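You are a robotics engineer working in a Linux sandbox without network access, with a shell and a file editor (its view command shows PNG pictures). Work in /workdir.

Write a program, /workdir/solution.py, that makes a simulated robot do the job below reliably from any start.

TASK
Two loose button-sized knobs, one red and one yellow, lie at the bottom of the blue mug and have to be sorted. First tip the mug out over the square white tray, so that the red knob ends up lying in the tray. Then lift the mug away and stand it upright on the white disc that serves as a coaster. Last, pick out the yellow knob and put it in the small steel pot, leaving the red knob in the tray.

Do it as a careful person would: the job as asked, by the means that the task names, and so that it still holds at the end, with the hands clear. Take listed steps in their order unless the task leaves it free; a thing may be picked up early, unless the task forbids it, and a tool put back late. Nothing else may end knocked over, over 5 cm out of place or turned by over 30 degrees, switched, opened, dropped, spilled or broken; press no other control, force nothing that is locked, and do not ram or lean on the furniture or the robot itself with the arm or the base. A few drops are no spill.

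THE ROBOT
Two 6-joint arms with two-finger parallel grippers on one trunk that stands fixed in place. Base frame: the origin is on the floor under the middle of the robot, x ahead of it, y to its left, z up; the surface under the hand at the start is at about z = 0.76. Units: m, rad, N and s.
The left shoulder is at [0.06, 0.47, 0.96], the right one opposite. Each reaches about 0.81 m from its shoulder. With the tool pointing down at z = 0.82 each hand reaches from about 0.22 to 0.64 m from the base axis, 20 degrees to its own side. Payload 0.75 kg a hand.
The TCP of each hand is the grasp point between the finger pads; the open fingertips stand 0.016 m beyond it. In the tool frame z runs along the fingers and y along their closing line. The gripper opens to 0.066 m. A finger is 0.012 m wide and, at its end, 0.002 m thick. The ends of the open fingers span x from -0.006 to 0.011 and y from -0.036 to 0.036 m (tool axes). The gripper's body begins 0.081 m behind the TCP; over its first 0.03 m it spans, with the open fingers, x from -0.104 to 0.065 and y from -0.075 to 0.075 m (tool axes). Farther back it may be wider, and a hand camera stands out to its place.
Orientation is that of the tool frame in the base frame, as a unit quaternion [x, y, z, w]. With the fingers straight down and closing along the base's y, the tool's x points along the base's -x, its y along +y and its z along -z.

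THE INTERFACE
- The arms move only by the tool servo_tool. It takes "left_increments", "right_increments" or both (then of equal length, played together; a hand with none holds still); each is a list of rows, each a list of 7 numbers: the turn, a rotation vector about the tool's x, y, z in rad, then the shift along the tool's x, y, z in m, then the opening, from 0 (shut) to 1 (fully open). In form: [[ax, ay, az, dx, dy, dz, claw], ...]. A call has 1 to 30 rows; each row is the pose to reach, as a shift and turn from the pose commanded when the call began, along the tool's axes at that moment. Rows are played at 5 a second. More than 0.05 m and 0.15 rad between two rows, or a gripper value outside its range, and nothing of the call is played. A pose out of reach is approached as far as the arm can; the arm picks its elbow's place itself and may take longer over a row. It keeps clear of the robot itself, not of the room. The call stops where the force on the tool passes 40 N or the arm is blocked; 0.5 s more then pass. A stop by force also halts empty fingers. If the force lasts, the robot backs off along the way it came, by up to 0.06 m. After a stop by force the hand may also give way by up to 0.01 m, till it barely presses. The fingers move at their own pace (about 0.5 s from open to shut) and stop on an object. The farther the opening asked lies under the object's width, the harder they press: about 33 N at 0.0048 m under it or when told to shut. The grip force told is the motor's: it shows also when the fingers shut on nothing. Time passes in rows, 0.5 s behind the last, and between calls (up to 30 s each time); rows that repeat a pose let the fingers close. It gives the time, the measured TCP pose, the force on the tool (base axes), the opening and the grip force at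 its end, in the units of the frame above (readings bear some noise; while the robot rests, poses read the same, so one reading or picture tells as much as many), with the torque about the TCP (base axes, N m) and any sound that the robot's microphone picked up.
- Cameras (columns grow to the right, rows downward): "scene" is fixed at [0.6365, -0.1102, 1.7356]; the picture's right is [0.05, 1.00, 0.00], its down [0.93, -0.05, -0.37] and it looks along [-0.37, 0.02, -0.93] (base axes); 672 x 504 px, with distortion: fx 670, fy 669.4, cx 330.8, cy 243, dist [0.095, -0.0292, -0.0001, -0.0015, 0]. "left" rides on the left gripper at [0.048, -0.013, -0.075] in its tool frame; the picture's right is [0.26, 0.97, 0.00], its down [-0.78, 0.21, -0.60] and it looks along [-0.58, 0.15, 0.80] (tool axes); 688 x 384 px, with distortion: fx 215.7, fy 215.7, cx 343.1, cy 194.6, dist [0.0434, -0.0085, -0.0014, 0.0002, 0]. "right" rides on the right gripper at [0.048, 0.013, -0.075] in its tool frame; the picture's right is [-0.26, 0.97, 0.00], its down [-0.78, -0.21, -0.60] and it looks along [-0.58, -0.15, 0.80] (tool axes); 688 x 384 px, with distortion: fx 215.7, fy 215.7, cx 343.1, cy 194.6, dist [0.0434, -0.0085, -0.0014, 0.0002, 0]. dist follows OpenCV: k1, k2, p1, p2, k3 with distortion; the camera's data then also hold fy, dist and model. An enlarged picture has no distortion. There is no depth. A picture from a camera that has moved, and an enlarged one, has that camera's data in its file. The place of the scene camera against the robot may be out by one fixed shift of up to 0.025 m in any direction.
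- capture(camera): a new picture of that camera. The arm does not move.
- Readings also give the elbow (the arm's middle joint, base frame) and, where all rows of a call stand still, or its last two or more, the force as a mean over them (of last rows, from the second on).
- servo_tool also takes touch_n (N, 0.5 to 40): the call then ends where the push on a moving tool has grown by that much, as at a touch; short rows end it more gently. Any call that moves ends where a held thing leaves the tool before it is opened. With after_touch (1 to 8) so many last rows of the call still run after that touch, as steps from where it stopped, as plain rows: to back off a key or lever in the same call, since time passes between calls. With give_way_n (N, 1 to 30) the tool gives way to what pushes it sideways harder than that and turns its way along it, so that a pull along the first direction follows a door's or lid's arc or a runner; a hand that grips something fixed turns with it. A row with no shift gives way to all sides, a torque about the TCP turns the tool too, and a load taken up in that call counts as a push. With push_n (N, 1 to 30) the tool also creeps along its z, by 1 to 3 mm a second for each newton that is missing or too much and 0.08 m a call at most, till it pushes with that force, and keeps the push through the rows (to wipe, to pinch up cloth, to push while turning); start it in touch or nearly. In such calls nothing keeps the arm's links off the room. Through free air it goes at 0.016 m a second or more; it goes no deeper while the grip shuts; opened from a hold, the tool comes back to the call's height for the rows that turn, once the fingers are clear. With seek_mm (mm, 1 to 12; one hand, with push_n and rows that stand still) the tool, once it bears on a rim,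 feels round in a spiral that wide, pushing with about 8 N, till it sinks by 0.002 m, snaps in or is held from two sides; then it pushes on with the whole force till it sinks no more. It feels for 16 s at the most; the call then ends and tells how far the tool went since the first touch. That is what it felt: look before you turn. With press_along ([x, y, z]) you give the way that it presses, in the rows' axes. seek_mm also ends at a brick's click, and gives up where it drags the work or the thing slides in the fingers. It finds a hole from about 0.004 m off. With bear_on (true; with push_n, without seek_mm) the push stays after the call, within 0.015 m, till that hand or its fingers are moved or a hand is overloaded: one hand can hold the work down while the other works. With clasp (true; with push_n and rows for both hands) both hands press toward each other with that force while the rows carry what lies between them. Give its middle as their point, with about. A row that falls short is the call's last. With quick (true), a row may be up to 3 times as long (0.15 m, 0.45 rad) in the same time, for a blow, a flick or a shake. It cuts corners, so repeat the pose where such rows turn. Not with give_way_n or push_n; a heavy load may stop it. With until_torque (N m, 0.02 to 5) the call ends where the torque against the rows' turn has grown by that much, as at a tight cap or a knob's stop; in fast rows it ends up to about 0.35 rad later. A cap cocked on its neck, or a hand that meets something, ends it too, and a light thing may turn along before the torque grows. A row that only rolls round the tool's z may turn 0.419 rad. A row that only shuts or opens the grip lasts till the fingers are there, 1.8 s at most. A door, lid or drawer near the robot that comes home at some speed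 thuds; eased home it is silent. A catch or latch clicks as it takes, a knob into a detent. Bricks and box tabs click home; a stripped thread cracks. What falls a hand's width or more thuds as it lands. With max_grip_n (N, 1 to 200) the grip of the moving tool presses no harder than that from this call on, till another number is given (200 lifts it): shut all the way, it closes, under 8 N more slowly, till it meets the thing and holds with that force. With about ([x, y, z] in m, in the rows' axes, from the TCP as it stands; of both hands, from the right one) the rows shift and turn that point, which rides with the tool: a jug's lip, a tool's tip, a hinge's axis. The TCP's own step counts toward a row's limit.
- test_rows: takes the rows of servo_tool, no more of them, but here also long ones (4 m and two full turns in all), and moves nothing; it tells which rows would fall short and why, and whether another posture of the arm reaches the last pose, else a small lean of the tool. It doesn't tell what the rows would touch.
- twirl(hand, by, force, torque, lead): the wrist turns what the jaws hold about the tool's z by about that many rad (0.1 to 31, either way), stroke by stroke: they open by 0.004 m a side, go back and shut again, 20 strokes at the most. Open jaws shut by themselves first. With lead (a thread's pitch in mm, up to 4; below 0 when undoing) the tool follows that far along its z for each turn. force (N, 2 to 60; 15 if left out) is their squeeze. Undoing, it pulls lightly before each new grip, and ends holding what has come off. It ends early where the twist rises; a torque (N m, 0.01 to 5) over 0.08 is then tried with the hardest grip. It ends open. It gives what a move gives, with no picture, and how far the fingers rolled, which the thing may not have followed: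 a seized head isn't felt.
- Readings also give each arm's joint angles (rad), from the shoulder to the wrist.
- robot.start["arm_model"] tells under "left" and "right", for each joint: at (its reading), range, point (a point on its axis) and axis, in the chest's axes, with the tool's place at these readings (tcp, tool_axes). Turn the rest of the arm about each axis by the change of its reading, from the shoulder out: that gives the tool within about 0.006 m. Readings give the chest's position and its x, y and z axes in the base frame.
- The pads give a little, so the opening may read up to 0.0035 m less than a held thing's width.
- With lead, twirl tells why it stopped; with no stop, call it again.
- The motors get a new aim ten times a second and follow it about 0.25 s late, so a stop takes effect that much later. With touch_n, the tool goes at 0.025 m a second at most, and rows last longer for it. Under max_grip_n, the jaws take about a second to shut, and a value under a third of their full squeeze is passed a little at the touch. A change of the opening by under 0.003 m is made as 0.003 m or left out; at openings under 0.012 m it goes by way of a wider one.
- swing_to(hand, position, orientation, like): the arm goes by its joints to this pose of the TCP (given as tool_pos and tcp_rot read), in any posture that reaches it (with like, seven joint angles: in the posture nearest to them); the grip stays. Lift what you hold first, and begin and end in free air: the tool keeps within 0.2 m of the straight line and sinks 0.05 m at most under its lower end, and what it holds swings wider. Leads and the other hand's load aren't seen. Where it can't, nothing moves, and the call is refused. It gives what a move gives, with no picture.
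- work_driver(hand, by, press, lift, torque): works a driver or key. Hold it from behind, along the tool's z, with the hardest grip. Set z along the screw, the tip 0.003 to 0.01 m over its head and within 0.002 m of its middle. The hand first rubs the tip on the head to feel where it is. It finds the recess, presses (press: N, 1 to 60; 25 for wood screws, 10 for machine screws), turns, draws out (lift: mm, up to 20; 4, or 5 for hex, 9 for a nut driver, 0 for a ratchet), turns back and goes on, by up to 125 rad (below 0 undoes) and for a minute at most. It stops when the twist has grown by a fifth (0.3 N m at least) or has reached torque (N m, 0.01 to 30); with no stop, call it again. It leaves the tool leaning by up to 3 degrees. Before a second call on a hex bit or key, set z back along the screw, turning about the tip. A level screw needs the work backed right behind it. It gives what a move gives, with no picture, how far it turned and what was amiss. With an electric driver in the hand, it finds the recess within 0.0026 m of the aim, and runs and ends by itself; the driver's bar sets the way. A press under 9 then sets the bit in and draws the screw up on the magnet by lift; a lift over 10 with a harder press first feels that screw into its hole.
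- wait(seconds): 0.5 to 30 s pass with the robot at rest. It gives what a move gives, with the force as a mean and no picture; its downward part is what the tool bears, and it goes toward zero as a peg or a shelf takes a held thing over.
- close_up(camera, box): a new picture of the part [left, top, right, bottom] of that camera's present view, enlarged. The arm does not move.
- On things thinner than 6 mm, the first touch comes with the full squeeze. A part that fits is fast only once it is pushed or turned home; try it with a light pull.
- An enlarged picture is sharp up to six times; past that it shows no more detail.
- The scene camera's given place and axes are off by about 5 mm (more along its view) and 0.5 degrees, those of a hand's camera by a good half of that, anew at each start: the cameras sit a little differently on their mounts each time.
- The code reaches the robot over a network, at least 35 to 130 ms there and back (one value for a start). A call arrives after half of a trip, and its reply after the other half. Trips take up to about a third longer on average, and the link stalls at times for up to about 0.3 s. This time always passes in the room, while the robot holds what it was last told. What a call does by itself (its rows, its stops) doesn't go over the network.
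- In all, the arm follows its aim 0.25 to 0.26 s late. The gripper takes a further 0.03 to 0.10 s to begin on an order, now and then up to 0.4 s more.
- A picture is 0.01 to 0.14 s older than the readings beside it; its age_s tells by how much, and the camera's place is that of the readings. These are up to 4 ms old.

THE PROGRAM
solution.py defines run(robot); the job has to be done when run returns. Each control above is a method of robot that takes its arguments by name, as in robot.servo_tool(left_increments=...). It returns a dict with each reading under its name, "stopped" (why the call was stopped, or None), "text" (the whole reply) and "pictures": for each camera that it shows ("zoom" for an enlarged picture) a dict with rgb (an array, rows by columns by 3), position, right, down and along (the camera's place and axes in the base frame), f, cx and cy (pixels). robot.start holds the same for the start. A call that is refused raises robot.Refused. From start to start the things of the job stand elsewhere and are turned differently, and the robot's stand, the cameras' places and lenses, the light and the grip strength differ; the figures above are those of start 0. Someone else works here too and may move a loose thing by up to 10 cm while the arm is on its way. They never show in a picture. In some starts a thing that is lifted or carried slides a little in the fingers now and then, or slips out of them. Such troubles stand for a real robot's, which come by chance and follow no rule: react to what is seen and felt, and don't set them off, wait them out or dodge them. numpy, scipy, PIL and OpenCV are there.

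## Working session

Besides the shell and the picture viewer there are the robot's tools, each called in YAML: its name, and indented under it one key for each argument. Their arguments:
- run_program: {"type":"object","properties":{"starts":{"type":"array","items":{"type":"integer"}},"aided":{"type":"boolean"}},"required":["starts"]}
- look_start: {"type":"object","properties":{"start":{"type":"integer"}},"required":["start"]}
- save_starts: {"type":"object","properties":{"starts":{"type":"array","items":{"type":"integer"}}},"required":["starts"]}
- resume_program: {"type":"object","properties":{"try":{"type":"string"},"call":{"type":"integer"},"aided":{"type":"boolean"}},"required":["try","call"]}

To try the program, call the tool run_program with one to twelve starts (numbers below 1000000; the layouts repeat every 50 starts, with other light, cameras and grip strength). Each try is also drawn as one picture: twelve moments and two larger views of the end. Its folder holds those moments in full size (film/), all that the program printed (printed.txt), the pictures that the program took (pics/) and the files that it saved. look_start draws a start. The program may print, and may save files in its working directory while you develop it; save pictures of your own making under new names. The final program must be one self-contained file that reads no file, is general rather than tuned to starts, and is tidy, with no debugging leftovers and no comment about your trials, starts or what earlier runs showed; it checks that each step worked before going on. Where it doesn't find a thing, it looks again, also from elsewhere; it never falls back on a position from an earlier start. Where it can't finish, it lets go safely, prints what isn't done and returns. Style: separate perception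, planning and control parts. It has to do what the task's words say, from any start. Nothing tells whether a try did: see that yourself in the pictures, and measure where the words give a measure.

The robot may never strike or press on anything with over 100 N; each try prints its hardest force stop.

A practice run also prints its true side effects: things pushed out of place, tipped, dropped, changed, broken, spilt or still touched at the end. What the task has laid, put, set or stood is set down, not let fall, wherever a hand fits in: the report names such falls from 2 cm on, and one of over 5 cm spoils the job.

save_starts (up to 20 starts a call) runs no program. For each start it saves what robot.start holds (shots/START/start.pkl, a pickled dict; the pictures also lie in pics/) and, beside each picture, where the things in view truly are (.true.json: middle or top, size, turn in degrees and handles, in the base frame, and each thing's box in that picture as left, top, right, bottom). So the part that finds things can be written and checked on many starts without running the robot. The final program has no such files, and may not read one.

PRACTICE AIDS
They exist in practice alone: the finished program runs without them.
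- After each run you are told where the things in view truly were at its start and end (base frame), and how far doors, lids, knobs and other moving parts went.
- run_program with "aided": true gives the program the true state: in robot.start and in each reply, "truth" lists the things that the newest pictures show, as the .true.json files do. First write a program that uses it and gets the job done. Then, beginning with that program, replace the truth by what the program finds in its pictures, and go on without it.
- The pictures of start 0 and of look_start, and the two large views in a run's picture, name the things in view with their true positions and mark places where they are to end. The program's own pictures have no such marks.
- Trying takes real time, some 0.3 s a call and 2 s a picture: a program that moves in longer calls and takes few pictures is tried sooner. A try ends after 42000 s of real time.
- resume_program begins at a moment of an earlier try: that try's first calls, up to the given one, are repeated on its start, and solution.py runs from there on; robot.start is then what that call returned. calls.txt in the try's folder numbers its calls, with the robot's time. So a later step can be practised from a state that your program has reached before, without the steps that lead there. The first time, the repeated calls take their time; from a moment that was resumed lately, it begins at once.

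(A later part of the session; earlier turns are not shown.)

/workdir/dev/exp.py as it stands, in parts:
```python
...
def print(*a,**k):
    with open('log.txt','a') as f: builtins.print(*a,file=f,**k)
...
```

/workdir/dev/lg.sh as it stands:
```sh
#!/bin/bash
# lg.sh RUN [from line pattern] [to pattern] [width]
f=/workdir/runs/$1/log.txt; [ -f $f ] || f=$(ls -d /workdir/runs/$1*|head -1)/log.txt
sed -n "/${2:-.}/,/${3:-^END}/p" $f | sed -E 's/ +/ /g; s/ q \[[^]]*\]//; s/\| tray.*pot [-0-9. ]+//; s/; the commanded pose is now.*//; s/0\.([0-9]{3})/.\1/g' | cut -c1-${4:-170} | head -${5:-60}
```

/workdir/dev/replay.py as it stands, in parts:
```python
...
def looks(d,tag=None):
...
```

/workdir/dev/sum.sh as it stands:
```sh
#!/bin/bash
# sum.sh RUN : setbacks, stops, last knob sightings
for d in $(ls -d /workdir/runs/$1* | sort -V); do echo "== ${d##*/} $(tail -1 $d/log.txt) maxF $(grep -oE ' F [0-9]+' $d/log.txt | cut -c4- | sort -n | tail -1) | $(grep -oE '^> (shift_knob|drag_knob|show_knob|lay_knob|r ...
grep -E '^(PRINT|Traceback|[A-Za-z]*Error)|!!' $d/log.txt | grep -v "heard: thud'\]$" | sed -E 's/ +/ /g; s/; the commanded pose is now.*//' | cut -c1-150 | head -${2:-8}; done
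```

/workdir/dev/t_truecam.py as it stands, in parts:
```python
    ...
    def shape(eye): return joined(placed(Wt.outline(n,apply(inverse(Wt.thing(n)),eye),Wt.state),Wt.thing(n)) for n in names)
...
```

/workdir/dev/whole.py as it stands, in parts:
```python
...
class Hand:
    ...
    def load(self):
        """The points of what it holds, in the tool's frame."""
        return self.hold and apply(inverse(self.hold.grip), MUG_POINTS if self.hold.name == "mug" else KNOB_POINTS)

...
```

run_program:
  starts: [99,149,88]
  aided: true

```text
start 99: the program ran to its end; ended at 325 s after 220 calls; force stops 0; side effects: none; picture: runs/053_start99/film.png
truly, at the start (base frame, m): mug middle [0.48, -0.439, 0.807], turned -29.0 degrees; badge tub middle [0.375, -0.18, 0.775], turned -172.0 degrees; spare knob middle [0.454, -0.425, 0.775], turned -29.0 degrees; badge tub top [0.375, -0.18, 0.763], turned -172.0 degrees; blank disc middle [0.48, 0.02, 0.761], turned -90.0 degrees; spare knob middle [0.474, -0.435, 0.775], turned -29.0 degrees; cleaning pot middle [0.406, 0.151, 0.803], turned -137.0 degrees; desk headphones lead middle [0.483, 0.583, 0.763]; desk headphones middle [0.52, 0.63, 0.797], turned 90.0 degrees; charging pad middle [0.64, 0.335, 0.766], turned -90.0 degrees; mixer fifth channel fader middle [0.604, -0.381, 0.829], slid to 0.0 (shut 0.0, open 0.066); mixer fourth channel fader middle [0.604, -0.327, 0.829], slid to 0.0 (shut 0.0, open 0.066); cell tester lid middle [0.603, 0.19, 0.82], turned to -0.0 degrees (shut 0.0, open 100.0); mixer sixth channel fader middle [0.604, -0.435, 0.829], slid to 0.0 (shut 0.0, open 0.066); mixer third channel fader middle [0.604, -0.273, 0.829], slid to 0.0 (shut 0.0, open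 0.066); mixer second channel fader middle [0.604, -0.219, 0.829], slid to 0.0 (shut 0.0, open 0.066)
truly, at the end (base frame, m): mug middle [0.482, 0.035, 0.809], turned 78.0 degrees; badge tub middle [0.375, -0.18, 0.775], turned -172.0 degrees; spare knob middle [0.377, -0.198, 0.772], turned 27.0 degrees; badge tub top [0.375, -0.18, 0.763], turned -172.0 degrees; blank disc middle [0.483, 0.018, 0.761], turned -90.0 degrees; spare knob middle [0.406, 0.154, 0.773], turned -1.0 degrees; cleaning pot middle [0.406, 0.151, 0.803], turned -137.0 degrees
truly, parts that move: mixer fifth channel fader slides from 0 (shut) to 66 (open) mm: 0 at the start, 0 to 0 on the way, 0 at the end; mixer fourth channel fader slides from 0 (shut) to 66 (open) mm: 0 at the start, 0 to 0 on the way, 0 at the end; cell tester lid turns from 0 (shut) to 100 (open) degrees: -0 at the start, -0 to -0 on the way, -0 at the end; mixer sixth channel fader slides from 0 (shut) to 66 (open) mm: 0 at the start, 0 to 0 on the way, 0 at the end; mixer third channel fader slides from 0 (shut) to 66 (open) mm: 0 at the start, 0 to 0 on the way, 0 at the end; mixer second channel fader slides from 0 (shut) to 66 (open) mm: 0 at the start, 0 to 0 on the way, 0 at the end; cassette recorder stop key slides from 0 (shut) to 3 (open) mm: -0 at the start, -0 to -0 on the way, -0 at the end; cassette recorder forward key slides from 0 (shut) to 3 (open) mm: -0 at the start, -0 to -0 on the way, -0 at the end

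start 149: the program ran to its end; ended at 1190 s after 754 calls; force stops 4, the hardest at 40 N; side effects: none; picture: runs/053_start149/film.png
truly, at the start (base frame, m): mug middle [0.48, -0.439, 0.807], turned -29.0 degrees; badge tub middle [0.375, -0.18, 0.775], turned -172.0 degrees; badge tub top [0.375, -0.18, 0.763], turned -172.0 degrees; blank disc middle [0.48, 0.02, 0.761], turned -90.0 degrees; spare knob middle [0.474, -0.435, 0.775], turned -29.0 degrees; cleaning pot middle [0.406, 0.151, 0.803], turned -137.0 degrees; desk headphones lead middle [0.483, 0.584, 0.763]; mixer sixth channel fader middle [0.604, -0.435, 0.829], slid to 0.0 (shut 0.0, open 0.066); desk headphones middle [0.52, 0.63, 0.797], turned 90.0 degrees; mixer fifth channel fader middle [0.604, -0.381, 0.829], slid to 0.0 (shut 0.0, open 0.066); mixer fourth channel fader middle [0.604, -0.327, 0.829], slid to 0.0 (shut 0.0, open 0.066); mixer third channel fader middle [0.604, -0.273, 0.829], slid to 0.0 (shut 0.0, open 0.066); drum machine first step key middle [0.579, -0.646, 0.808], slid to -0.0 (shut 0.0, open 0.003); mixer main fader middle [0.67, -0.518, 0.829], slid to 0.066 (shut 0.0, open 0.066); charging pad middle [0.64, 0.335, 0.766], turned -90.0 degrees; mixer second channel fader middle [0.604, -0.219, 0.829], slid to 0.0 (shut 0.0, open 0.066)
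truly, at the end (base frame, m): mug middle [0.483, 0.037, 0.809], turned 77.0 degrees; badge tub middle [0.375, -0.18, 0.775], turned -172.0 degrees; spare knob middle [0.34, -0.102, 0.772], turned -58.0 degrees; badge tub top [0.375, -0.18, 0.763], turned -172.0 degrees; blank disc middle [0.482, 0.018, 0.761], turned -90.0 degrees; spare knob middle [0.485, 0.043, 0.776], turned -147.0 degrees; cleaning pot middle [0.406, 0.151, 0.803], turned -137.0 degrees
truly, parts that move: mixer sixth channel fader slides from 0 (shut) to 66 (open) mm: 0 at the start, 0 to 0 on the way, 0 at the end; mixer fifth channel fader slides from 0 (shut) to 66 (open) mm: 0 at the start, 0 to 0 on the way, 0 at the end; mixer fourth channel fader slides from 0 (shut) to 66 (open) mm: 0 at the start, 0 to 0 on the way, 0 at the end; mixer third channel fader slides from 0 (shut) to 66 (open) mm: 0 at the start, 0 to 0 on the way, 0 at the end; drum machine first step key slides from 0 (shut) to 3 (open) mm: -0 at the start, -0 to -0 on the way, -0 at the end; mixer main fader slides from 0 (shut) to 66 (open) mm: 66 at the start, 66 to 66 on the way, 66 at the end; mixer second channel fader slides from 0 (shut) to 66 (open) mm: 0 at the start, 0 to 0 on the way, 0 at the end; drum machine second step key slides from 0 (shut) to 3 (open) mm: -0 at the start, -0 to -0 on the way, -0 at the end

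start 88: the program ran to its end; ended at 350 s after 223 calls; force stops 0; side effects: none; picture: runs/053_start88/film.png
truly, at the start (base frame, m): mug middle [0.424, -0.393, 0.807], turned 138.0 degrees; badge tub middle [0.381, -0.15, 0.775], turned -96.0 degrees; spare knob middle [0.445, -0.412, 0.775], turned 138.0 degrees; badge tub top [0.381, -0.15, 0.763], turned -96.0 degrees; blank disc middle [0.43, 0.12, 0.761], turned -90.0 degrees; spare knob middle [0.429, -0.398, 0.775], turned 138.0 degrees; cleaning pot middle [0.276, 0.12, 0.803], turned 103.0 degrees; cell tester lid middle [0.553, 0.29, 0.82], turned to -0.0 degrees (shut 0.0, open 100.0); charging pad middle [0.59, 0.435, 0.766], turned -90.0 degrees; desk headphones lead middle [0.433, 0.684, 0.763]; cell tester test key middle [0.532, 0.242, 0.799], slid to -0.0 (shut 0.0, open 0.003); cell tester middle [0.55, 0.26, 0.778], turned -90.0 degrees; desk headphones middle [0.47, 0.73, 0.797], turned 90.0 degrees; rechargeable cell middle [0.65, 0.35, 0.784], turned -90.0 degrees; cassette recorder record key middle [0.53, 0.167, 0.819], slid to -0.0 (shut 0.0, open 0.003); rechargeable cell middle [0.66, 0.31, 0.784], turned -90.0 degrees
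truly, at the end (base frame, m): mug middle [0.441, 0.128, 0.809], turned 44.0 degrees; badge tub middle [0.381, -0.15, 0.775], turned -96.0 degrees; spare knob middle [0.477, -0.229, 0.773], turned -138.0 degrees; badge tub top [0.381, -0.15, 0.763], turned -96.0 degrees; blank disc middle [0.431, 0.12, 0.761], turned -90.0 degrees; spare knob middle [0.275, 0.128, 0.772], turned 83.0 degrees; cleaning pot middle [0.276, 0.12, 0.803], turned 103.0 degrees
truly, parts that move: cell tester lid turns from 0 (shut) to 100 (open) degrees: -0 at the start, -0 to -0 on the way, -0 at the end; cell tester test key slides from 0 (shut) to 3 (open) mm: -0 at the start, -0 to -0 on the way, -0 at the end; cassette recorder record key slides from 0 (shut) to 3 (open) mm: -0 at the start, -0 to -0 on the way, -0 at the end; mixer sixth channel fader slides from 0 (shut) to 66 (open) mm: 0 at the start, 0 to 0 on the way, 0 at the end; mixer fifth channel fader slides from 0 (shut) to 66 (open) mm: 0 at the start, 0 to 0 on the way, 0 at the end; mixer fourth channel fader slides from 0 (shut) to 66 (open) mm: 0 at the start, 0 to 0 on the way, 0 at the end; mixer third channel fader slides from 0 (shut) to 66 (open) mm: 0 at the start, 0 to 0 on the way, 0 at the end; mixer second channel fader slides from 0 (shut) to 66 (open) mm: 0 at the start, 0 to 0 on the way, 0 at the end
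```

```bash
cd /workdir && dev/sum.sh 053 30; grep -E '^> (tip_mug|rest_mug|sort_knobs|stand_mug|take_mug|set_mug_aside|knobs_are_out|check_before)|^PRINT' runs/053_start149/log.txt | head -50
```

```text
== 053_start88 END #223 t=350 maxF 35 | shift_knob lay_knob 
== 053_start99 END #220 t=325 maxF 36 | shift_knob lay_knob 
== 053_start149 END #754 t=1190 maxF 39 | 
PRINT #90 t=155 Trying again: the knobs don't both show in the tray.
 !! #97 t=157.3 stopped in row 4 (left hand): the force on the tool passed its limit at 40 N (the readings are from after the stop)
 !! #98 t=159.8 stopped in row 9 (left hand): the force on the tool passed its limit at 40 N (the readings are from after the stop)
 !! #99 t=162.1 stopped in row 9 (left hand): the force on the tool passed its limit at 40 N (the readings are from after the stop)
 !! #100 t=164.3 stopped in row 9 (left hand): the force on the tool passed its limit at 40 N (the readings are from after the stop)
PRINT #100 t=164 Trying again: the left arm can't get there.
PRINT #283 t=465 Trying again: the two knobs can't be made out.
PRINT #377 t=609 Trying again: the two knobs can't be made out.
PRINT #471 t=753 Trying again: the two knobs can't be made out.
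PRINT #565 t=897 Trying again: the two knobs can't be made out.
PRINT #659 t=1041 Trying again: the two knobs can't be made out.
PRINT #753 t=1186 Trying again: the two knobs can't be made out.
PRINT #753 t=1186 Stopping: dev: looping. Not done: put the yellow knob in the pot.
> tip_mug #28 t=44.1
> take_mug #28 t=44.1 right
> rest_mug #49 t=91.5
> set_mug_aside #51 t=100.5 right
> stand_mug #56 t=100.5 right
> take_mug #67 t=118.4 left
> stand_mug #80 t=141.4 left
> check_before_resting #82 t=145.4
> knobs_are_out #82 t=145.4
PRINT #90 t=155 Trying again: the knobs don't both show in the tray.
> tip_mug #90 t=154.7
> set_mug_aside #90 t=154.7 left
> stand_mug #95 t=154.7 left
PRINT #100 t=164 Trying again: the left arm can't get there.
> tip_mug #100 t=164.3
> set_mug_aside #100 t=164.3 left
> stand_mug #105 t=164.3 left
> take_mug #117 t=179.7 right
> rest_mug #142 t=242.7
> set_mug_aside #145 t=258.3 right
> stand_mug #150 t=258.3 right
> take_mug #162 t=278.4 left
> stand_mug #174 t=300.6 left
> check_before_resting #176 t=304.6
> sort_knobs #189 t=318.4
PRINT #283 t=465 Trying again: the two knobs can't be made out.
> sort_knobs #284 t=468.9
PRINT #377 t=609 Trying again: the two knobs can't be made out.
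> sort_knobs #378 t=613.2
PRINT #471 t=753 Trying again: the two knobs can't be made out.
> sort_knobs #472 t=757.1
PRINT #565 t=897 Trying again: the two knobs can't be made out.
> sort_knobs #566 t=900.5
PRINT #659 t=1041 Trying again: the two knobs can't be made out.
> sort_knobs #660 t=1045.1
PRINT #753 t=1186 Trying again: the two knobs can't be made out.
PRINT #753 t=1186 Stopping: dev: looping. Not done: put the yellow knob in the pot.
```

```bash
cd /workdir && dev/lg.sh 053_start149 '> take_mug #28' '> take_mug #67' 210 50; echo ......; dev/lg.sh 053_start149 '> take_mug #117' '> take_mug #162' 210 50
```

```text
> take_mug #28 t=44.1 right
> locate #28 t=44.1 right mug
 r follow #29 at [ .483 -.427 1.018] err [0.3 1.1 6.4] 0.8° w 65.9 F 21
 look #30 right ['mug'] -> mug,tray,turn mug -0.7 0.3 -0.7° | mug .480 -.439 .807 t0 y-29 | knob .454 -.425 .775 t0 y-29 | knob .474 -.435 .775 t0 y-29
> close_in #30 t=53.1 right
 r follow #31 at [ .431 -.411 0.91 ] err [2.8 0.1 5.8] 0.8° w 33.9 F 17
 r settle x1 #32 at [ .431 -.411 0.91 ] err [ 1.5 -0.1 2.7] 0.6° w 33.9 F 4
 look #33 right [] -> mug,tray,turn mug 0.2 0.0 -0.7° | mug .480 -.439 .807 t0 y-29 | knob .454 -.425 .775 t0 y-29 | knob .474 -.435 .775 t0 y-29
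 r follow #34 at [ .432 -.412 .885] err [1.6 0.3 3.9] 0.7° w 33.9 F 8
 r settle x1 #35 at [ .432 -.412 .885] err [0.3 0.1 1.1] 0.4° w 33.9 F 8
 look #36 right [] -> mug,tray mug 0.8 0.0 -1.2° | mug .480 -.439 .807 t0 y-29 | knob .454 -.425 .775 t0 y-29 | knob .474 -.435 .775 t0 y-29
 r follow #37 at [ .433 -.411 .885] err [ 0.3 -0.3 0.8] 0.3° w 33.9 F 15
 r follow #38 at [ .433 -.411 .835] err [0.6 0.7 1.6] 0.4° w 33.9 F 8
> lift_mug #38 t=67.9 right
 grip .000 -> .0050
 r follow #40 at [ .433 -.411 .865] err [ 1.4 1.2 -0.4] 0.3° w 5.0 F 15
> confirm #40 t=70.9 tray
 look #41 scene ['tray'] -> disc,pot,tray | mug .478 -.443 .836 t1 y-35 | knob .454 -.426 .803 t1 y-36 | knob .473 -.439 .803 t1 y-35
> check_hold #41 t=70.9 right
 held #42 depth 18.4 turn [ 0.4 -1. -6.9] | mug .479 -.443 .836 t1 y-35 | knob .473 -.439 .803 t1 y-35
 r follow #43 at [ .437 -.298 .914] err [ 1.2 -1. 0.8] 0.8° w 4.8 F 19
> confirm #43 t=75.8 tray
 look #44 scene ['tray'] -> disc,pot,tray | mug .441 -.330 .861 t34 y-86 | knob .438 -.316 .831 t34 y-87
> check_hold #44 t=75.8 right
 held #45 depth 18.0 turn [-0.1 -0.4 0.5] | mug .441 -.330 .861 t34 y-86 | knob .434 -.300 .842 t34 y-83 | knob .438 -.316 .831 t34 y-87
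 r follow #46 at [ 0.37 -.129 .899] err [ 1.6 0.1 -2.8] 1.4° w 4.8 F 13
 r follow #47 at [ 0.37 -.149 .894] err [ 1.4 1.8 -2.8] 1.1° w 4.8 F 11
 r follow #48 at [ 0.37 -.159 0.92 ] err [ 1.3 1.7 -4.3] 1.2° w 4.8 F 2
> rest_mug #49 t=91.5
 r follow #51 at [ .437 -.298 .929] err [ 1.7 0. -0.3] 0.5° w 5.0 F 17
> hold_mug #51 t=100.5 left
> set_mug_aside #51 t=100.5 right
> confirm #51 t=100.5 tray
 look #52 scene ['tray'] -> disc,pot,tray | mug .441 -.329 .875 t34 y-87 | knob .340 -.102 .772 t0 y-58 | knob .442 -.316 .844 t34 y40
 look #53 scene [] -> disc,pot,tray | mug .441 -.329 .875 t34 y-87 | knob .340 -.102 .772 t0 y-58 | knob .442 -.316 .844 t34 y40
 knobs #54 scene -> [ 0.34 -.102 .771] t0 y-203 | knob .340 -.102 .772 t0 y-58 | knob .442 -.316 .845 t34 y40
 look #55 left [] -> pot,tray | mug .442 -.329 .875 t34 y-87 | knob .340 -.102 .772 t0 y-58 | knob .442 -.316 .845 t34 y40
 knobs #56 left -> [ .342 -0.1 .771] t0 y-373 | knob .340 -.102 .772 t0 y-58 | knob .442 -.316 .845 t34 y40
> stand_mug #56 t=100.5 right
> check_hold #56 t=100.5 right
 held #57 depth 17.7 turn [-0. -0.3 0.6] | mug .442 -.329 .875 t34 y-87 | knob .340 -.102 .772 t0 y-58 | knob .443 -.316 .845 t34 y40
 r follow #59 at [ .331 -.016 .867] err [ 1. -3.6 -6.7] 1.3° w 5.0 F 7
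> confirm #59 t=110.0 tray
 look #60 scene ['tray'] -> disc,pot,tray | mug .343 .031 .830 t2 y76 | knob .340 -.102 .772 t0 y-58 | knob .344 .036 .798 t2 y-151
> check_hold #60 t=110.0 right
 held #61 depth 17.8 turn [ 0.1 -0.4 -2.7] | mug .343 .031 .830 t2 y76 | knob .340 -.102 .772 t0 y-58 | knob .344 .036 .798 t2 y-151
 r follow #62 at [ .331 -.016 .862] err [ 1.3 -0.6 -1.6] 0.9° w 5.0 F 24
 r follow #63 at [ 0.33 -.016 .847] err [ 2.2 -1. -3.2] 1.0° w 5.0 F 7
 r follow #64 at [ 0.33 -.016 .829] err [3.8 0.9 6.9] 1.1° w 5.0 F 14
> leave_mug #65 t=115.2 right
......
> take_mug #117 t=179.7 right
> locate #117 t=179.7 right mug
 l follow #118 at [0.23 0.32 1.17] err [-2.5 -0.4 -1. ] 0.3° w 65.9 F 9
 r follow #119 at [ .325 -0.01 1.017] err [ -0.7 0.9 -11.3] 1.1° w 65.8 F 30
 look #120 right ['mug'] -> disc,mug,pot,tray,turn mug 2.6 2.0 -0.5° | mug .354 .025 .807 t0 y33 | knob .340 -.102 .772 t0 y-58 | knob .358 .028 .775 t0 y164
> close_in #120 t=189.3 right
 r follow #121 at [ 0.31 -.003 0.91 ] err [ -1.3 -1.5 -10.5] 1.2° w 33.8 F 7
 r settle x1 #122 at [ 0.31 -.003 0.91 ] err [-0.9 -0.2 -2.8] 0.4° w 33.8 F 11
 look #123 right [] -> disc,mug,turn mug 3.0 1.8 -0.7° | mug .354 .025 .807 t0 y33 | knob .340 -.102 .772 t0 y-58 | knob .358 .028 .775 t0 y164
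 r follow #124 at [ 0.31 -.003 .885] err [-0.6 -0.7 -4.2] 0.5° w 33.8 F 10
 r settle x1 #125 at [ 0.31 -.003 .885] err [-0.6 -0.7 -3.1] 0.3° w 33.8 F 27
 look #126 right [] -> disc,mug,turn mug 3.0 1.8 -0.6° | mug .354 .025 .807 t0 y33 | knob .340 -.102 .772 t0 y-58 | knob .358 .028 .775 t0 y164
 r follow #127 at [ 0.31 -.003 .885] err [-0.6 0.3 -0.3] 0.5° w 33.8 F 7
 r follow #128 at [ 0.31 -.003 .835] err [-0.5 -0.3 -1.5] 0.1° w 33.8 F 8
> lift_mug #128 t=205.9 right
 grip .000 -> .0046
 r follow #130 at [ 0.31 -.003 .865] err [ 0.2 1.1 -0.9] 0.4° w 4.6 F 14
> confirm #130 t=209.2 tray
 look #131 scene ['tray'] -> disc,pot,tray | mug .357 .020 .839 t0 y25 | knob .340 -.102 .772 t0 y-58 | knob .363 .022 .807 t0 y155
> check_hold #131 t=209.2 right
 held #132 depth 23.8 turn [-0.3 0.4 -6.6] | mug .358 .020 .839 t0 y25 | knob .340 -.102 .772 t0 y-58 | knob .363 .022 .807 t0 y155
 r follow #134 at [ .362 -.336 .859] err [3.5 2.1 0.6] 0.6° w 4.6 F 6
> confirm #134 t=218.9 tray
 look #135 scene ['tray'] -> disc,pot,tray | mug .356 -.388 .836 t1 y-100 | knob .340 -.102 .772 t0 y-58 | knob .354 -.393 .803 t1 y30
> check_hold #135 t=218.9 right
 held #136 depth 23.1 turn [ 0.3 -1. 0.1] | mug .356 -.388 .836 t1 y-100 | knob .340 -.102 .772 t0 y-58 | knob .354 -.393 .803 t1 y30
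 r follow #138 at [ .396 -.141 .887] err [ 4.1 0.5 -1.8] 1.1° w 4.6 F 13
 r settle x1 #139 at [ .396 -.141 .887] err [ 2.3 0.2 -1.7] 0.5° w 4.6 F 21
 r follow #140 at [ .393 -0.16 .893] err [3.7 1.2 0.2] 0.6° w 4.6 F 9
 r follow #141 at [ .389 -.181 .942] err [ 2.8 1.7 -2. ] 0.4° w 4.6 F 13
> rest_mug #142 t=242.7
 r follow #145 at [ .362 -.336 .874] err [-1.1 2.5 0.1] 0.4° w 4.6 F 6
> hold_mug #145 t=258.3 left
> set_mug_aside #145 t=258.3 right
> confirm #145 t=258.3 tray
 look #146 scene ['tray'] -> disc,pot,tray | mug .350 -.388 .850 t1 y-100 | knob .340 -.102 .772 t0 y-58 | knob .349 -.394 .818 t1 y36
 look #147 scene [] -> disc,pot,tray | mug .350 -.389 .850 t1 y-100 | knob .340 -.102 .772 t0 y-58 | knob .349 -.394 .818 t1 y36
 knobs #148 scene -> [ .341 -.102 .771] t0 y-204 | knob .340 -.102 .772 t0 y-58 | knob .349 -.394 .818 t1 y36
 look #149 left [] -> pot,tray | mug .350 -.389 .850 t1 y-100 | knob .340 -.102 .772 t0 y-58 | knob .349 -.394 .817 t1 y36
 knobs #150 left -> [ .343 -0.1 .771] t0 y-367 | knob .340 -.102 .772 t0 y-58 | knob .349 -.394 .817 t1 y36
> stand_mug #150 t=258.3 right
> check_hold #150 t=258.3 right
 held #151 depth 22.8 turn [ 0. -0.7 -1. ] | mug .350 -.389 .850 t1 y-100 | knob .340 -.102 .772 t0 y-58 | knob .349 -.394 .817 t1 y36
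 r follow #153 at [ .314 -.007 .862] err [-3.4 -3.7 -5.2] 1.3° w 4.6 F 7
> confirm #153 t=268.2 tray
 look #154 scene ['tray'] -> disc,pot,tray | mug .346 .026 .830 t2 y45 | knob .340 -.102 .772 t0 y-58 | knob .349 .031 .798 t2 y-179
> check_hold #154 t=268.2 right
 held #155 depth 23.2 turn [-0. -0.5 -1.6] | mug .346 .026 .830 t2 y45 | knob .340 -.102 .772 t0 y-58 | knob .349 .031 .798 t2 y-179
 r follow #156 at [ .315 -.006 .857] err [-1.9 0. -4.1] 0.6° w 4.6 F 6
 r settle x1 #157 at [ .315 -.006 .857] err [-0.1 1.1 2.7] 0.3° w 4.6 F 19
```

View /workdir/runs/053_start149/film.png

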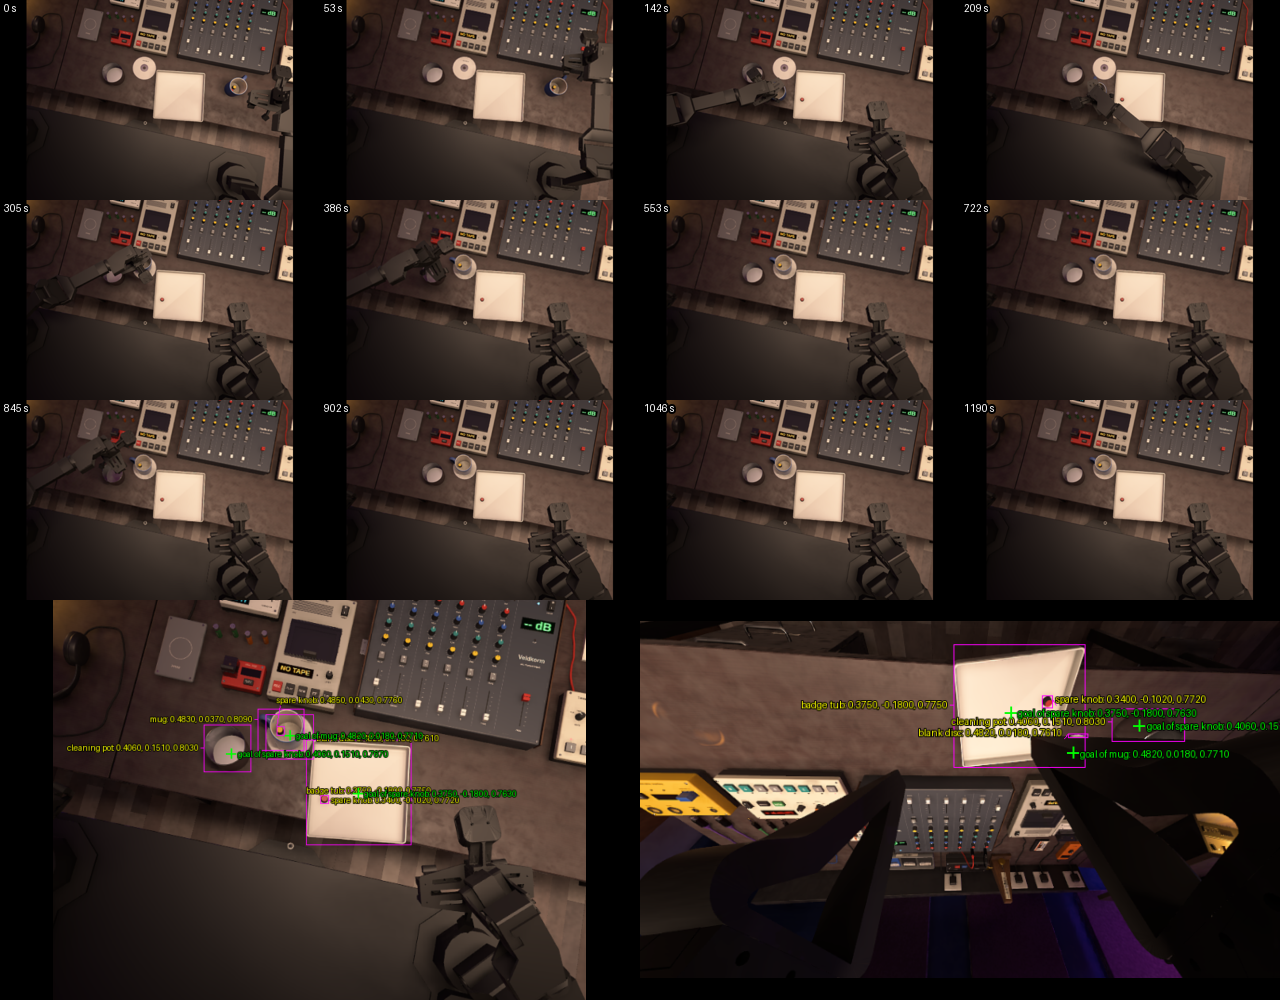

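```bash
cd /workdir && grep -E 'follow #(47|48|140|141) ' runs/053_start149/log.txt; awk '/> sort_knobs #189/,/PRINT #283/' runs/053_start149/log.txt | awk '/> holds_knob.*mug/,0' | sed -E 's/ +/ /g; s/ q \[[^]]*\]//; s/0\.([0-9]{3})/.\1/g' | cut -c1-190 | head -32; ls runs/053_start149/pics | wc -l;  grep -n "def find_knobs" -B3 -A75 dev/src/b_view.py
```

```text
   r follow #47  at [ 0.37  -0.149  0.894] err [ 1.4  1.8 -2.8] 1.1° q [ 0.4  0.8  2.1  2.   1.8 -1.5] w 4.8 F 11
   r follow #48  at [ 0.37  -0.159  0.92 ] err [ 1.3  1.7 -4.3] 1.2° q [ 0.4  0.8  2.1  2.1  1.9 -1.4] w 4.8 F 2
   r follow #140  at [ 0.393 -0.16   0.893] err [3.7 1.2 0.2] 0.6° q [ 0.4  0.8  2.1  2.2  1.8 -1.5] w 4.6 F 9
   r follow #141  at [ 0.389 -0.181  0.942] err [ 2.8  1.7 -2. ] 0.4° q [ 0.4  0.8  2.1  2.2  2.1 -1.5] w 4.6 F 13
> holds_knob #225 t=364.5 mug
> locate #225 t=364.5 left mug
 r follow #226 at [ 0.23 -0.32 1.17] err [-3.6 -0.8 -2.5] 0.4° w 65.6 F 10
 l follow #227 at [.423 .082 1.003] err [-0.8 2.2 -0.6] 0.3° w 65.8 F 19
 look #228 left ['mug'] -> disc,mug,tray,turn | tray 1.5 0.4 -0.2° disc 1.0 0.1 pot 2.2 -0.2 mug 3.1 1.5 -1.4° | mug .483 .037 .809 t0 y77 | knob .340 -.102 .772 t0 y-58 | knob .485 .043 .77
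 l follow #229 at [.445 .059 .912] err [-0.7 1.8 0.5] 0.2° w 65.8 F 19
 look #230 left [] -> mug,turn | tray 1.3 0.3 -0.1° disc 0.8 -0.0 pot 2.1 -0.1 mug 2.2 2.1 -1.1° | mug .483 .037 .809 t0 y77 | knob .340 -.102 .772 t0 y-58 | knob .485 .043 .776 t0 y-147
 knobs #231 left -> | knob .340 -.102 .772 t0 y-58 | knob .485 .043 .776 t0 y-147
> locate #231 t=377.1 left mug
 l follow #232 at [.423 .083 1.003] err [0.1 3.1 1.8] 0.5° w 65.8 F 8
 look #233 left ['mug'] -> disc,mug,tray,turn | tray 1.6 0.6 -0.1° disc 0.8 0.1 pot 2.0 -0.0 mug 2.8 1.9 -1.2° | mug .483 .037 .809 t0 y77 | knob .340 -.102 .772 t0 y-58 | knob .485 .043 .77
 l follow #234 at [.429 .032 .912] err [0.4 2.3 0.7] 0.1° w 65.8 F 20
 look #235 left [] -> disc,mug,pot,tray,turn | tray 0.9 0.9 -0.2° disc 2.2 0.5 pot 2.8 -2.1 mug 2.4 1.7 -0.5° | mug .483 .037 .809 t0 y77 | knob .340 -.102 .772 t0 y-58 | knob .485 .043 .776
 knobs #236 left -> | knob .340 -.102 .772 t0 y-58 | knob .485 .043 .776 t0 y-147
> locate #236 t=382.8 left mug
 l follow #237 at [.423 .082 1.003] err [-2.4 2.6 1. ] 0.3° w 65.8 F 20
 look #238 left ['mug'] -> disc,mug,tray,turn | tray 1.3 0.8 -0.1° disc 1.1 0.4 pot 2.6 -2.2 mug 2.8 1.8 -0.9° | mug .483 .037 .809 t0 y77 | knob .340 -.102 .772 t0 y-58 | knob .485 .043 .77
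 l follow #239 at [.473 .074 .912] err [-0.8 1. 1.3] 0.3° w 65.8 F 21
 look #240 left [] -> mug,tray,turn | tray 0.7 0.8 -0.4° disc 0.9 0.3 pot 2.6 -2.2 mug 2.6 1.6 -1.0° | mug .483 .037 .809 t0 y77 | knob .340 -.102 .772 t0 y-58 | knob .485 .043 .776 t0 y-147
 knobs #241 left -> | knob .340 -.102 .772 t0 y-58 | knob .485 .043 .776 t0 y-147
 l follow #242 at [0.23 0.32 1.17] err [ 0.2 2.1 -2.6] 0.5° w 65.8 F 8
 r follow #243 at [ .437 -.103 .977] err [-2.9 -0.8 0.9] 0.4° w 65.6 F 26
 look #244 right [] -> disc,mug,tray | tray 0.6 0.7 -0.2° disc 1.5 0.2 pot 2.7 -2.3 mug 2.4 1.4 -1.0° | mug .483 .037 .809 t0 y77 | knob .340 -.102 .772 t0 y-58 | knob .485 .043 .776 t0 y-14
 knobs #245 right -> | knob .340 -.102 .772 t0 y-58 | knob .485 .043 .776 t0 y-147
 r follow #246 at [ .301 -.061 .978] err [-1.7 -2.4 -1. ] 0.5° w 65.6 F 26
 look #247 right [] -> mug,pot,tray,turn | tray 1.4 -0.0 -0.2° disc 1.8 0.0 pot 1.6 -1.9 mug 2.1 1.1 -0.8° | mug .483 .037 .809 t0 y77 | knob .340 -.102 .772 t0 y-58 | knob .485 .043 .776 t0
 knobs #248 right -> | knob .340 -.102 .772 t0 y-58 | knob .485 .043 .776 t0 y-147
 r follow #249 at [ 0.23 -0.32 1.17] err [-4.6 -0.6 -4.2] 0.8° w 65.6 F 10
 l follow #250 at [.436 .112 .977] err [-1.2 0.7 0.4] 0.2° w 65.8 F 23
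 look #251 left [] -> disc,mug,pot,turn | tray 1.4 0.3 -0.2° disc 0.7 -0.0 pot 2.2 -0.8 mug 2.8 1.5 -0.9° | mug .483 .037 .809 t0 y77 | knob .340 -.102 .772 t0 y-58 | knob .485 .043 .776 t0 
 knobs #252 left -> | knob .340 -.102 .772 t0 y-58 | knob .485 .043 .776 t0 y-147
 l follow #253 at [.301 .071 .978] err [0.9 1.1 1.2] 0.3° w 65.8 F 18
852
472-    return -np.log(level * (1 - 0.8 * cap) + 0.14 * np.median(level[view.clear > 0]) + 0.008) / 4
473-
474-
475:def find_knobs(view, camera, area):
476-    """The knobs that a picture shows in an area, two at the most."""
477-    view.clear &= view.covered(area.border, camera)
478-    for body in area.screens:
479-        view.hide(body, camera)
480-    if not view.clear.any():
481-        return []
482-    view.channels[DARK] = darkness(view)
483-    taken = np.zeros_like(view.clear)
484-    girth = edge(*ring(KNOB_RADIUS, KNOB_HEIGHT / 2, 20), DARK)
485-    scores, knobs = match_shifted(view, camera, girth, area.spots, 0.005) / len(girth.points), []
486-    for _ in range(5):
487-        if len(knobs) == 2 or scores.max() < 0.2:
488-            break
489-        spot = area.spots[scores.argmax()]
490-        scores[np.linalg.norm(area.spots - spot, axis=1) < 0.012] = 0
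491-        place, score = fit_knob(view, camera, spot)
492-        shape = view.covered(apply(place, KNOB_POINTS), camera)
493-        if score > area.least_fit and (shape & taken).sum() < 0.4 * shape.sum():
494-            taken |= shape
495-            knobs.append(Knob(place, yellowness(view, camera, apply(place, 1.1 * KNOB_POINTS))))
496-    return knobs
497-
498-
499-class World:
500-    """A Kalman filter over the things' places and over what the arms and cameras misread.
501-
502-    A thing has x, y and yaw. A fallen mug also has a `lean`: a level rotation vector, and its foot's height.
503-    Each arm has joint offsets, a shift of its foot, a misplacement of its camera, and a `drift`:
504-    the rest of its error, which holds only near the posture in which it was seen.
505-    """
506-
507-    DRIFT = np.r_[np.full(3, 0.006), np.full(3, 0.002)]
508-    UNKNOWN = np.array([0.05, 0.05, 0.5])
509-    LEAN = np.array([0.2, 0.2, 0.01])
510-
511-    def __init__(self):
512-        spreads = {"scene": np.r_[np.full(3, 0.01), np.full(3, 0.015)], **{name: self.UNKNOWN for name in OUTLINES}}
513-        spreads["lean"] = self.LEAN
514-        for side in SHOULDER:
515-            spreads[side, "joints"] = np.array([0.02, 0.015, 0.015, 0.05, 0.035, 0.05])
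516-            spreads[side, "foot"] = np.full(3, 0.003)
517-            spreads[side, "mount"] = np.r_[np.full(3, 0.005), np.full(3, 0.003)]
518-            spreads[side, "drift"] = self.DRIFT
519-        ends = np.cumsum([len(s) for s in spreads.values()])
520-        self.slots = {key: np.arange(end - len(s), end) for (key, s), end in zip(spreads.items(), ends)}
521-        self.state = np.zeros(ends[-1])
522-        self.covariance = np.diag(np.concatenate(list(spreads.values())) ** 2)
523-        self.known = set()
524-        # The cameras that have seen each thing at its present place.
525-        self.witnesses = {name: set() for name in OUTLINES}
526-        self.handle_known = False
527-        # Whether the mug may have fallen over, and the evidence that its ends have then been told apart rightly.
528-        self.mug_handled, self.mouth_evidence = False, 0.0
529-        # The knobs that lie in the open, in the tray or on the table.
530-        self.knobs = []
531-        # From where to where in x the table is known to be there and free of devices.
532-        self.free_span = [np.inf, -np.inf]
533-        self.seen_from = {side: np.zeros(6) for side in SHOULDER}
534-
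535-    # ---- what the estimate says ----
536-
537-    def thing(self, name, state=None):
538-        state = self.state if state is None else state
539-        x, y, yaw = state[self.slots[name]]
540-        if name == "mug" and self.mug_fallen:
541-            *lean, height = state[self.slots["lean"]]
542-            return pose(turn([*lean, 0]) @ turn(Z * yaw), [x, y, height])
543-        return upright([x, y, self.level([x, y]) if name == "mug" else TABLE], yaw)
544-
545-    @property
546-    def mug_fallen(self):
547-        return bool(self.state[self.slots["lean"]].any())
548-
549-    def place(self, name):
550-        return self.thing(name)[:3, 3]
```

```bash
cd /workdir && ls runs/053_start149/pics | grep -E "^(23[0-9]|24[01])_" | head -30; sed -n 385,472p dev/src/b_view.py; cat dev/mont.py | head -20
```

```text
230_left.json
230_left.png
232_left.json
232_left.png
233_zoom.json
233_zoom.png
235_left.json
235_left.png
238_left.json
238_left.png
239_zoom.json
239_zoom.png
    agreeing, change = (np.abs(errors(state)) < 0.45 * reach).sum(), state - prior
    if agreeing < max(16, outline.odds[visible].sum()) or change @ information @ change > 30:
        return None
    return state[:-1], np.linalg.inv(total)[:-1, :-1]


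def held_mug(view, camera, grip):
    """How the mug sits in the fingers now: the tool's pose in its frame, or None. The camera is in the tool's frame."""
    def viewpoint(twist):
        return grip @ inverse(nudged(np.eye(4), twist)) @ camera

    outline = mug_mouth_outline(90)
    rolls, slides = np.arange(-8, 9) * 0.045, np.arange(-5, 16) * 0.002
    twists = [np.array([0, 0, roll, 0, 0, slide]) for roll in rolls for slide in slides]
    pixels, normals = zip(*(view.normals(outline.points, outline.tangents, viewpoint(twist)) for twist in twists))
    scores = match(view, np.array(pixels), np.array(normals), outline.kinds, 9)
    spreads = np.array([0.01, 0.012, 0.2, 0.002, 0.0015, 0.01])
    for best in np.argsort(-scores)[:4]:
        result = trace(view, lambda eye: outline, viewpoint, twists[best], np.zeros(6), np.diag(spreads ** 2), range(6))
        if result:
            return viewpoint(result[0]) @ inverse(camera)
    return None


# How a knob can rest on a floor: cap up, cap down, or on its side.
STANCES = ([pose(None, 0.008 * Z), pose(turn(X * np.pi), 0.009 * Z)]
           + [pose(turn(Z * yaw) @ turn(Y * 1.69), 0.0092 * Z) for yaw in np.arange(24) * np.pi / 12])

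# Somewhere that knobs may lie: spots on its floor, the border through which they are seen,
# bodies that may hide them, and how well a knob has to fit the picture there.
Area = namedtuple("Area", "spots border screens least_fit", defaults=[0.55])


class Knob:
    """A knob's pose. `yellowness` is the yellow area seen on it less the red, in square millimetres."""

    def __init__(self, place, yellowness):
        self.place, self.yellowness = place, yellowness

    @property
    def centre(self):
        return self.place[:3, 3]

    @property
    def points(self):
        return apply(self.place, KNOB_POINTS)


def silhouette(view, camera, points, count=32):
    """Evenly spaced pixels round the convex body of these points, and the outward normals there."""
    hull = cv2.convexHull(view.project(points, camera).astype(np.float32))[:, 0]
    hull = np.vstack([hull, hull[:1]])
    lengths = np.r_[0, np.cumsum(np.linalg.norm(np.diff(hull, axis=0), axis=1))]
    pixels = np.array([np.interp(np.arange(count) / count * lengths[-1], lengths, values) for values in hull.T]).T
    return pixels, unit(np.roll(pixels, -1, axis=0) - np.roll(pixels, 1, axis=0))[:, ::-1] * [1, -1]


def fit_knob(view, camera, spot):
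    """The pose of a knob near a spot on a floor that fits the picture best, and how well, from 0 to 1."""
    scale = view.focal[0] / np.linalg.norm(spot - camera[:3, 3])
    for step, slack in ((0.0015, 0.0025), (0.0005, 0.0012)):
        shifts = np.array([(x, y, 0) for x in range(-4, 5) for y in range(-4, 5)]) * step
        moves = view.project(spot + shifts, camera) - view.project(spot, camera)
        scores = []
        for stance in STANCES:
            pixels, normals = silhouette(view, camera, apply(stance, KNOB_POINTS) + spot)
            kinds = np.full(len(pixels), DARK)
            scores.append(match(view, pixels + moves[:, None], normals, kinds, slack * scale) / len(pixels))
        stance, shift = np.unravel_index(np.argmax(scores), np.shape(scores))
        spot = spot + shifts[shift]
    return shifted(STANCES[stance], spot), np.max(scores)


def yellowness(view, camera, points):
    """The yellow area less the red within the convex body of these points, in square millimetres."""
    red, green, blue = view.balanced()[:, (view.covered(points, camera) & view.clear) > 0]
    vivid = (red - blue > 0.08) & (red > 1.8 * blue)
    hue = (green - blue)[vivid] / (red - blue)[vivid]
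    pixel = (1000 * np.linalg.norm(points.mean(axis=0) - camera[:3, 3]) / view.focal[0]) ** 2
    return pixel * ((hue > 0.45).sum() - (hue < 0.25).sum())


def darkness(view):
    """A channel in which a knob, cap and all, stands out from a light ground and from a dark one."""
    red, _, blue = view.balanced()
    cap = ((red - 1.5 * blue) / (0.5 * blue + 0.1)).clip(0, 1)
    level = view.rgb[..., 2] / 255
    return -np.log(level * (1 - 0.8 * cap) + 0.14 * np.median(level[view.clear > 0]) + 0.008) / 4
import sys
from PIL import Image
out=sys.argv[1];cols=int(sys.argv[2]);sc=float(sys.argv[3]);fs=sys.argv[4:]
ims=[Image.open(f).convert('RGB') for f in fs];ims=[i.resize((int(i.width*sc),int(i.height*sc)),Image.LANCZOS) for i in ims]
w=max(i.width for i in ims);h=max(i.height for i in ims)
m=Image.new('RGB',(w*cols,h*((len(ims)+cols-1)//cols)))
for k,i in enumerate(ims): m.paste(i,(w*(k%cols),h*(k//cols)))
m.save(out)
```

```bash
cd /workdir && cat dev/replay.py | head -30; cat > /tmp/mugk.py <<'E'
import sys,pickle;sys.path.insert(0,'/workdir/dev')
from whole import *
import whole
f=open('/workdir/runs/053_start149/looks.pkl','rb');out=[]
while True:
    try: d=pickle.load(f)
    except EOFError: break
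    if d['tag']=='knob' and d['n'] in(231,236,241):
        rgb=cv2.imdecode(d['picture']['rgb'],1);clear=cv2.imdecode(d['clear'],0)
        out.append(cv2.resize(rgb[...,::-1],(420,int(420*rgb.shape[0]/rgb.shape[1]))));print(d['n'],rgb.shape,clear.mean())
    if d['n']>241: break
h=max(o.shape[0] for o in out)
cv2.imwrite('/tmp/mugk.png',np.hstack([np.pad(o,((0,h-o.shape[0]),(0,0),(0,0))) for o in out]))
E
python3 /tmp/mugk.py
```

```text
"""load the looks recorded by wrap.py"""
import sys,pickle,glob; sys.path.insert(0,'/workdir/dev')
from whole import *
from t_world import truths,err,draw
def looks(d,tag=None):
    with open(d+'/looks.pkl','rb') as f:
        while True:
            try: r=pickle.load(f)
            except EOFError: return
            if tag and r['tag']!=tag: continue
            pic=dict(r['picture']);pic['rgb']=cv2.imdecode(pic['rgb'],1)
            v=View(pic,r['reading'] and Reading(*r['reading']));v.clear=cv2.imdecode(r['clear'],0)
            W=World();w=dict(r['world'])
            if 'swell' in w['slots']:
                k=np.concatenate([w['slots'][n] for n in W.slots]);w.update(slots=W.slots,state=w['state'][k],covariance=w['covariance'][np.ix_(k,k)])
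            if 'lean' not in w['slots']:
                st,cv=W.state.copy(),W.covariance.copy();ks=[k for k in W.slots if k!='lean']
                a=np.concatenate([W.slots[k] for k in ks]);b=np.concatenate([w['slots'][k] for k in ks])
                st[a]=w['state'][b];cv[np.ix_(a,a)]=w['covariance'][np.ix_(b,b)];w.update(slots=W.slots,state=st,covariance=cv)
            W.__dict__.update(w);W.knobs=[Knob(*k) for k in W.knobs];r['W']=W;r['v']=v;r['raw']=pic['rgb']
            yield r
if __name__=='__main__':
    d=sorted(glob.glob('/workdir/runs/%s*'%sys.argv[1]))[0];ns=[int(a) for a in sys.argv[2:]];ims=[]
    for r in looks(d,'look'):
        if ns and r['n'] not in ns: continue
        seen=r['W'].observe(r['v'],r['wanted']);print(r['n'],r['v'].reading.side if r['v'].reading else 'scene',sorted(seen),err(r['W'],truths(r['truth'] or [])))
        ims.append(cv2.resize(draw(r['W'],r['v'],seen),(688,440)) if r['v'].reading is None else cv2.copyMakeBorder(cv2.resize(draw(r['W'],r['v'],seen),(688,384)),0,56,0,0,0))
    while len(ims)%2: ims.append(ims[0]*0)
    cv2.imwrite('/tmp/m.png',np.vstack([np.hstack(ims[i:i+2]) for i in range(0,len(ims),2)])[...,::-1])
231 (382, 688, 3) 0.9815193899914769
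236 (382, 688, 3) 0.9707704249360769
241 (382, 688, 3) 0.9961189577499087
```

View /tmp/mugk.png

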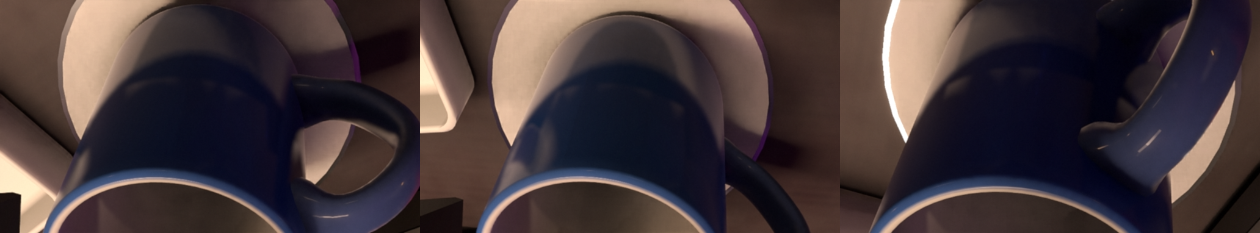

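```bash
cd /workdir && sed -n '138,146p' runs/053_start149/calls.txt | cut -c1-200; cat > solution.py <<'E'
import sys; sys.path.insert(0,'/workdir/dev')
from whole import *
np.set_printoptions(precision=3,suppress=True)
def show(robot,tag):
    for cam in('scene','left'):
        r=robot.capture(camera=cam);T=r['truth']
        m=[t for t in T if t['name']=='mug'];ks=[t for t in T if t['name']=='spare knob']
        print(tag,cam,[(t['name'][:4],np.round(t['centre'],3).tolist(),t['tilt'],t['yaw']) for t in m+ks],'w %.4f'%r['right_width'])
def run(robot):
    s=robot.start;R=Rotation.from_quat(s['right_tcp_rot']).as_matrix()
    print('tool',s['right_tool_pos'],'axes\n',R,'q',s['right_joint angles'])
    show(robot,'start')
    side=-np.sign(R[2,1])
    about=[0,side*0.0365,0]
    for k in range(2):
        rows=[[0,0,a,0,0,0,0] for a in [.12,.24,.36,.48,.48,.36,.24,.12,0,-.12,-.24,-.36,-.48,-.48,-.36,-.24,-.12,0,0]]
        r=robot.servo_tool(right_increments=rows,about=about);print(r['stopped'],r['text'][-120:])
        show(robot,'roll')
E
```

```text
138 230.8 s servo_tool
139 231.8 s servo_tool
140 237.1 s servo_tool
141 241.1 s servo_tool
142 242.7 s wait
143 249.4 s servo_tool
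144 256.1 s servo_tool
145 258.3 s servo_tool
146 258.4 s capture
```

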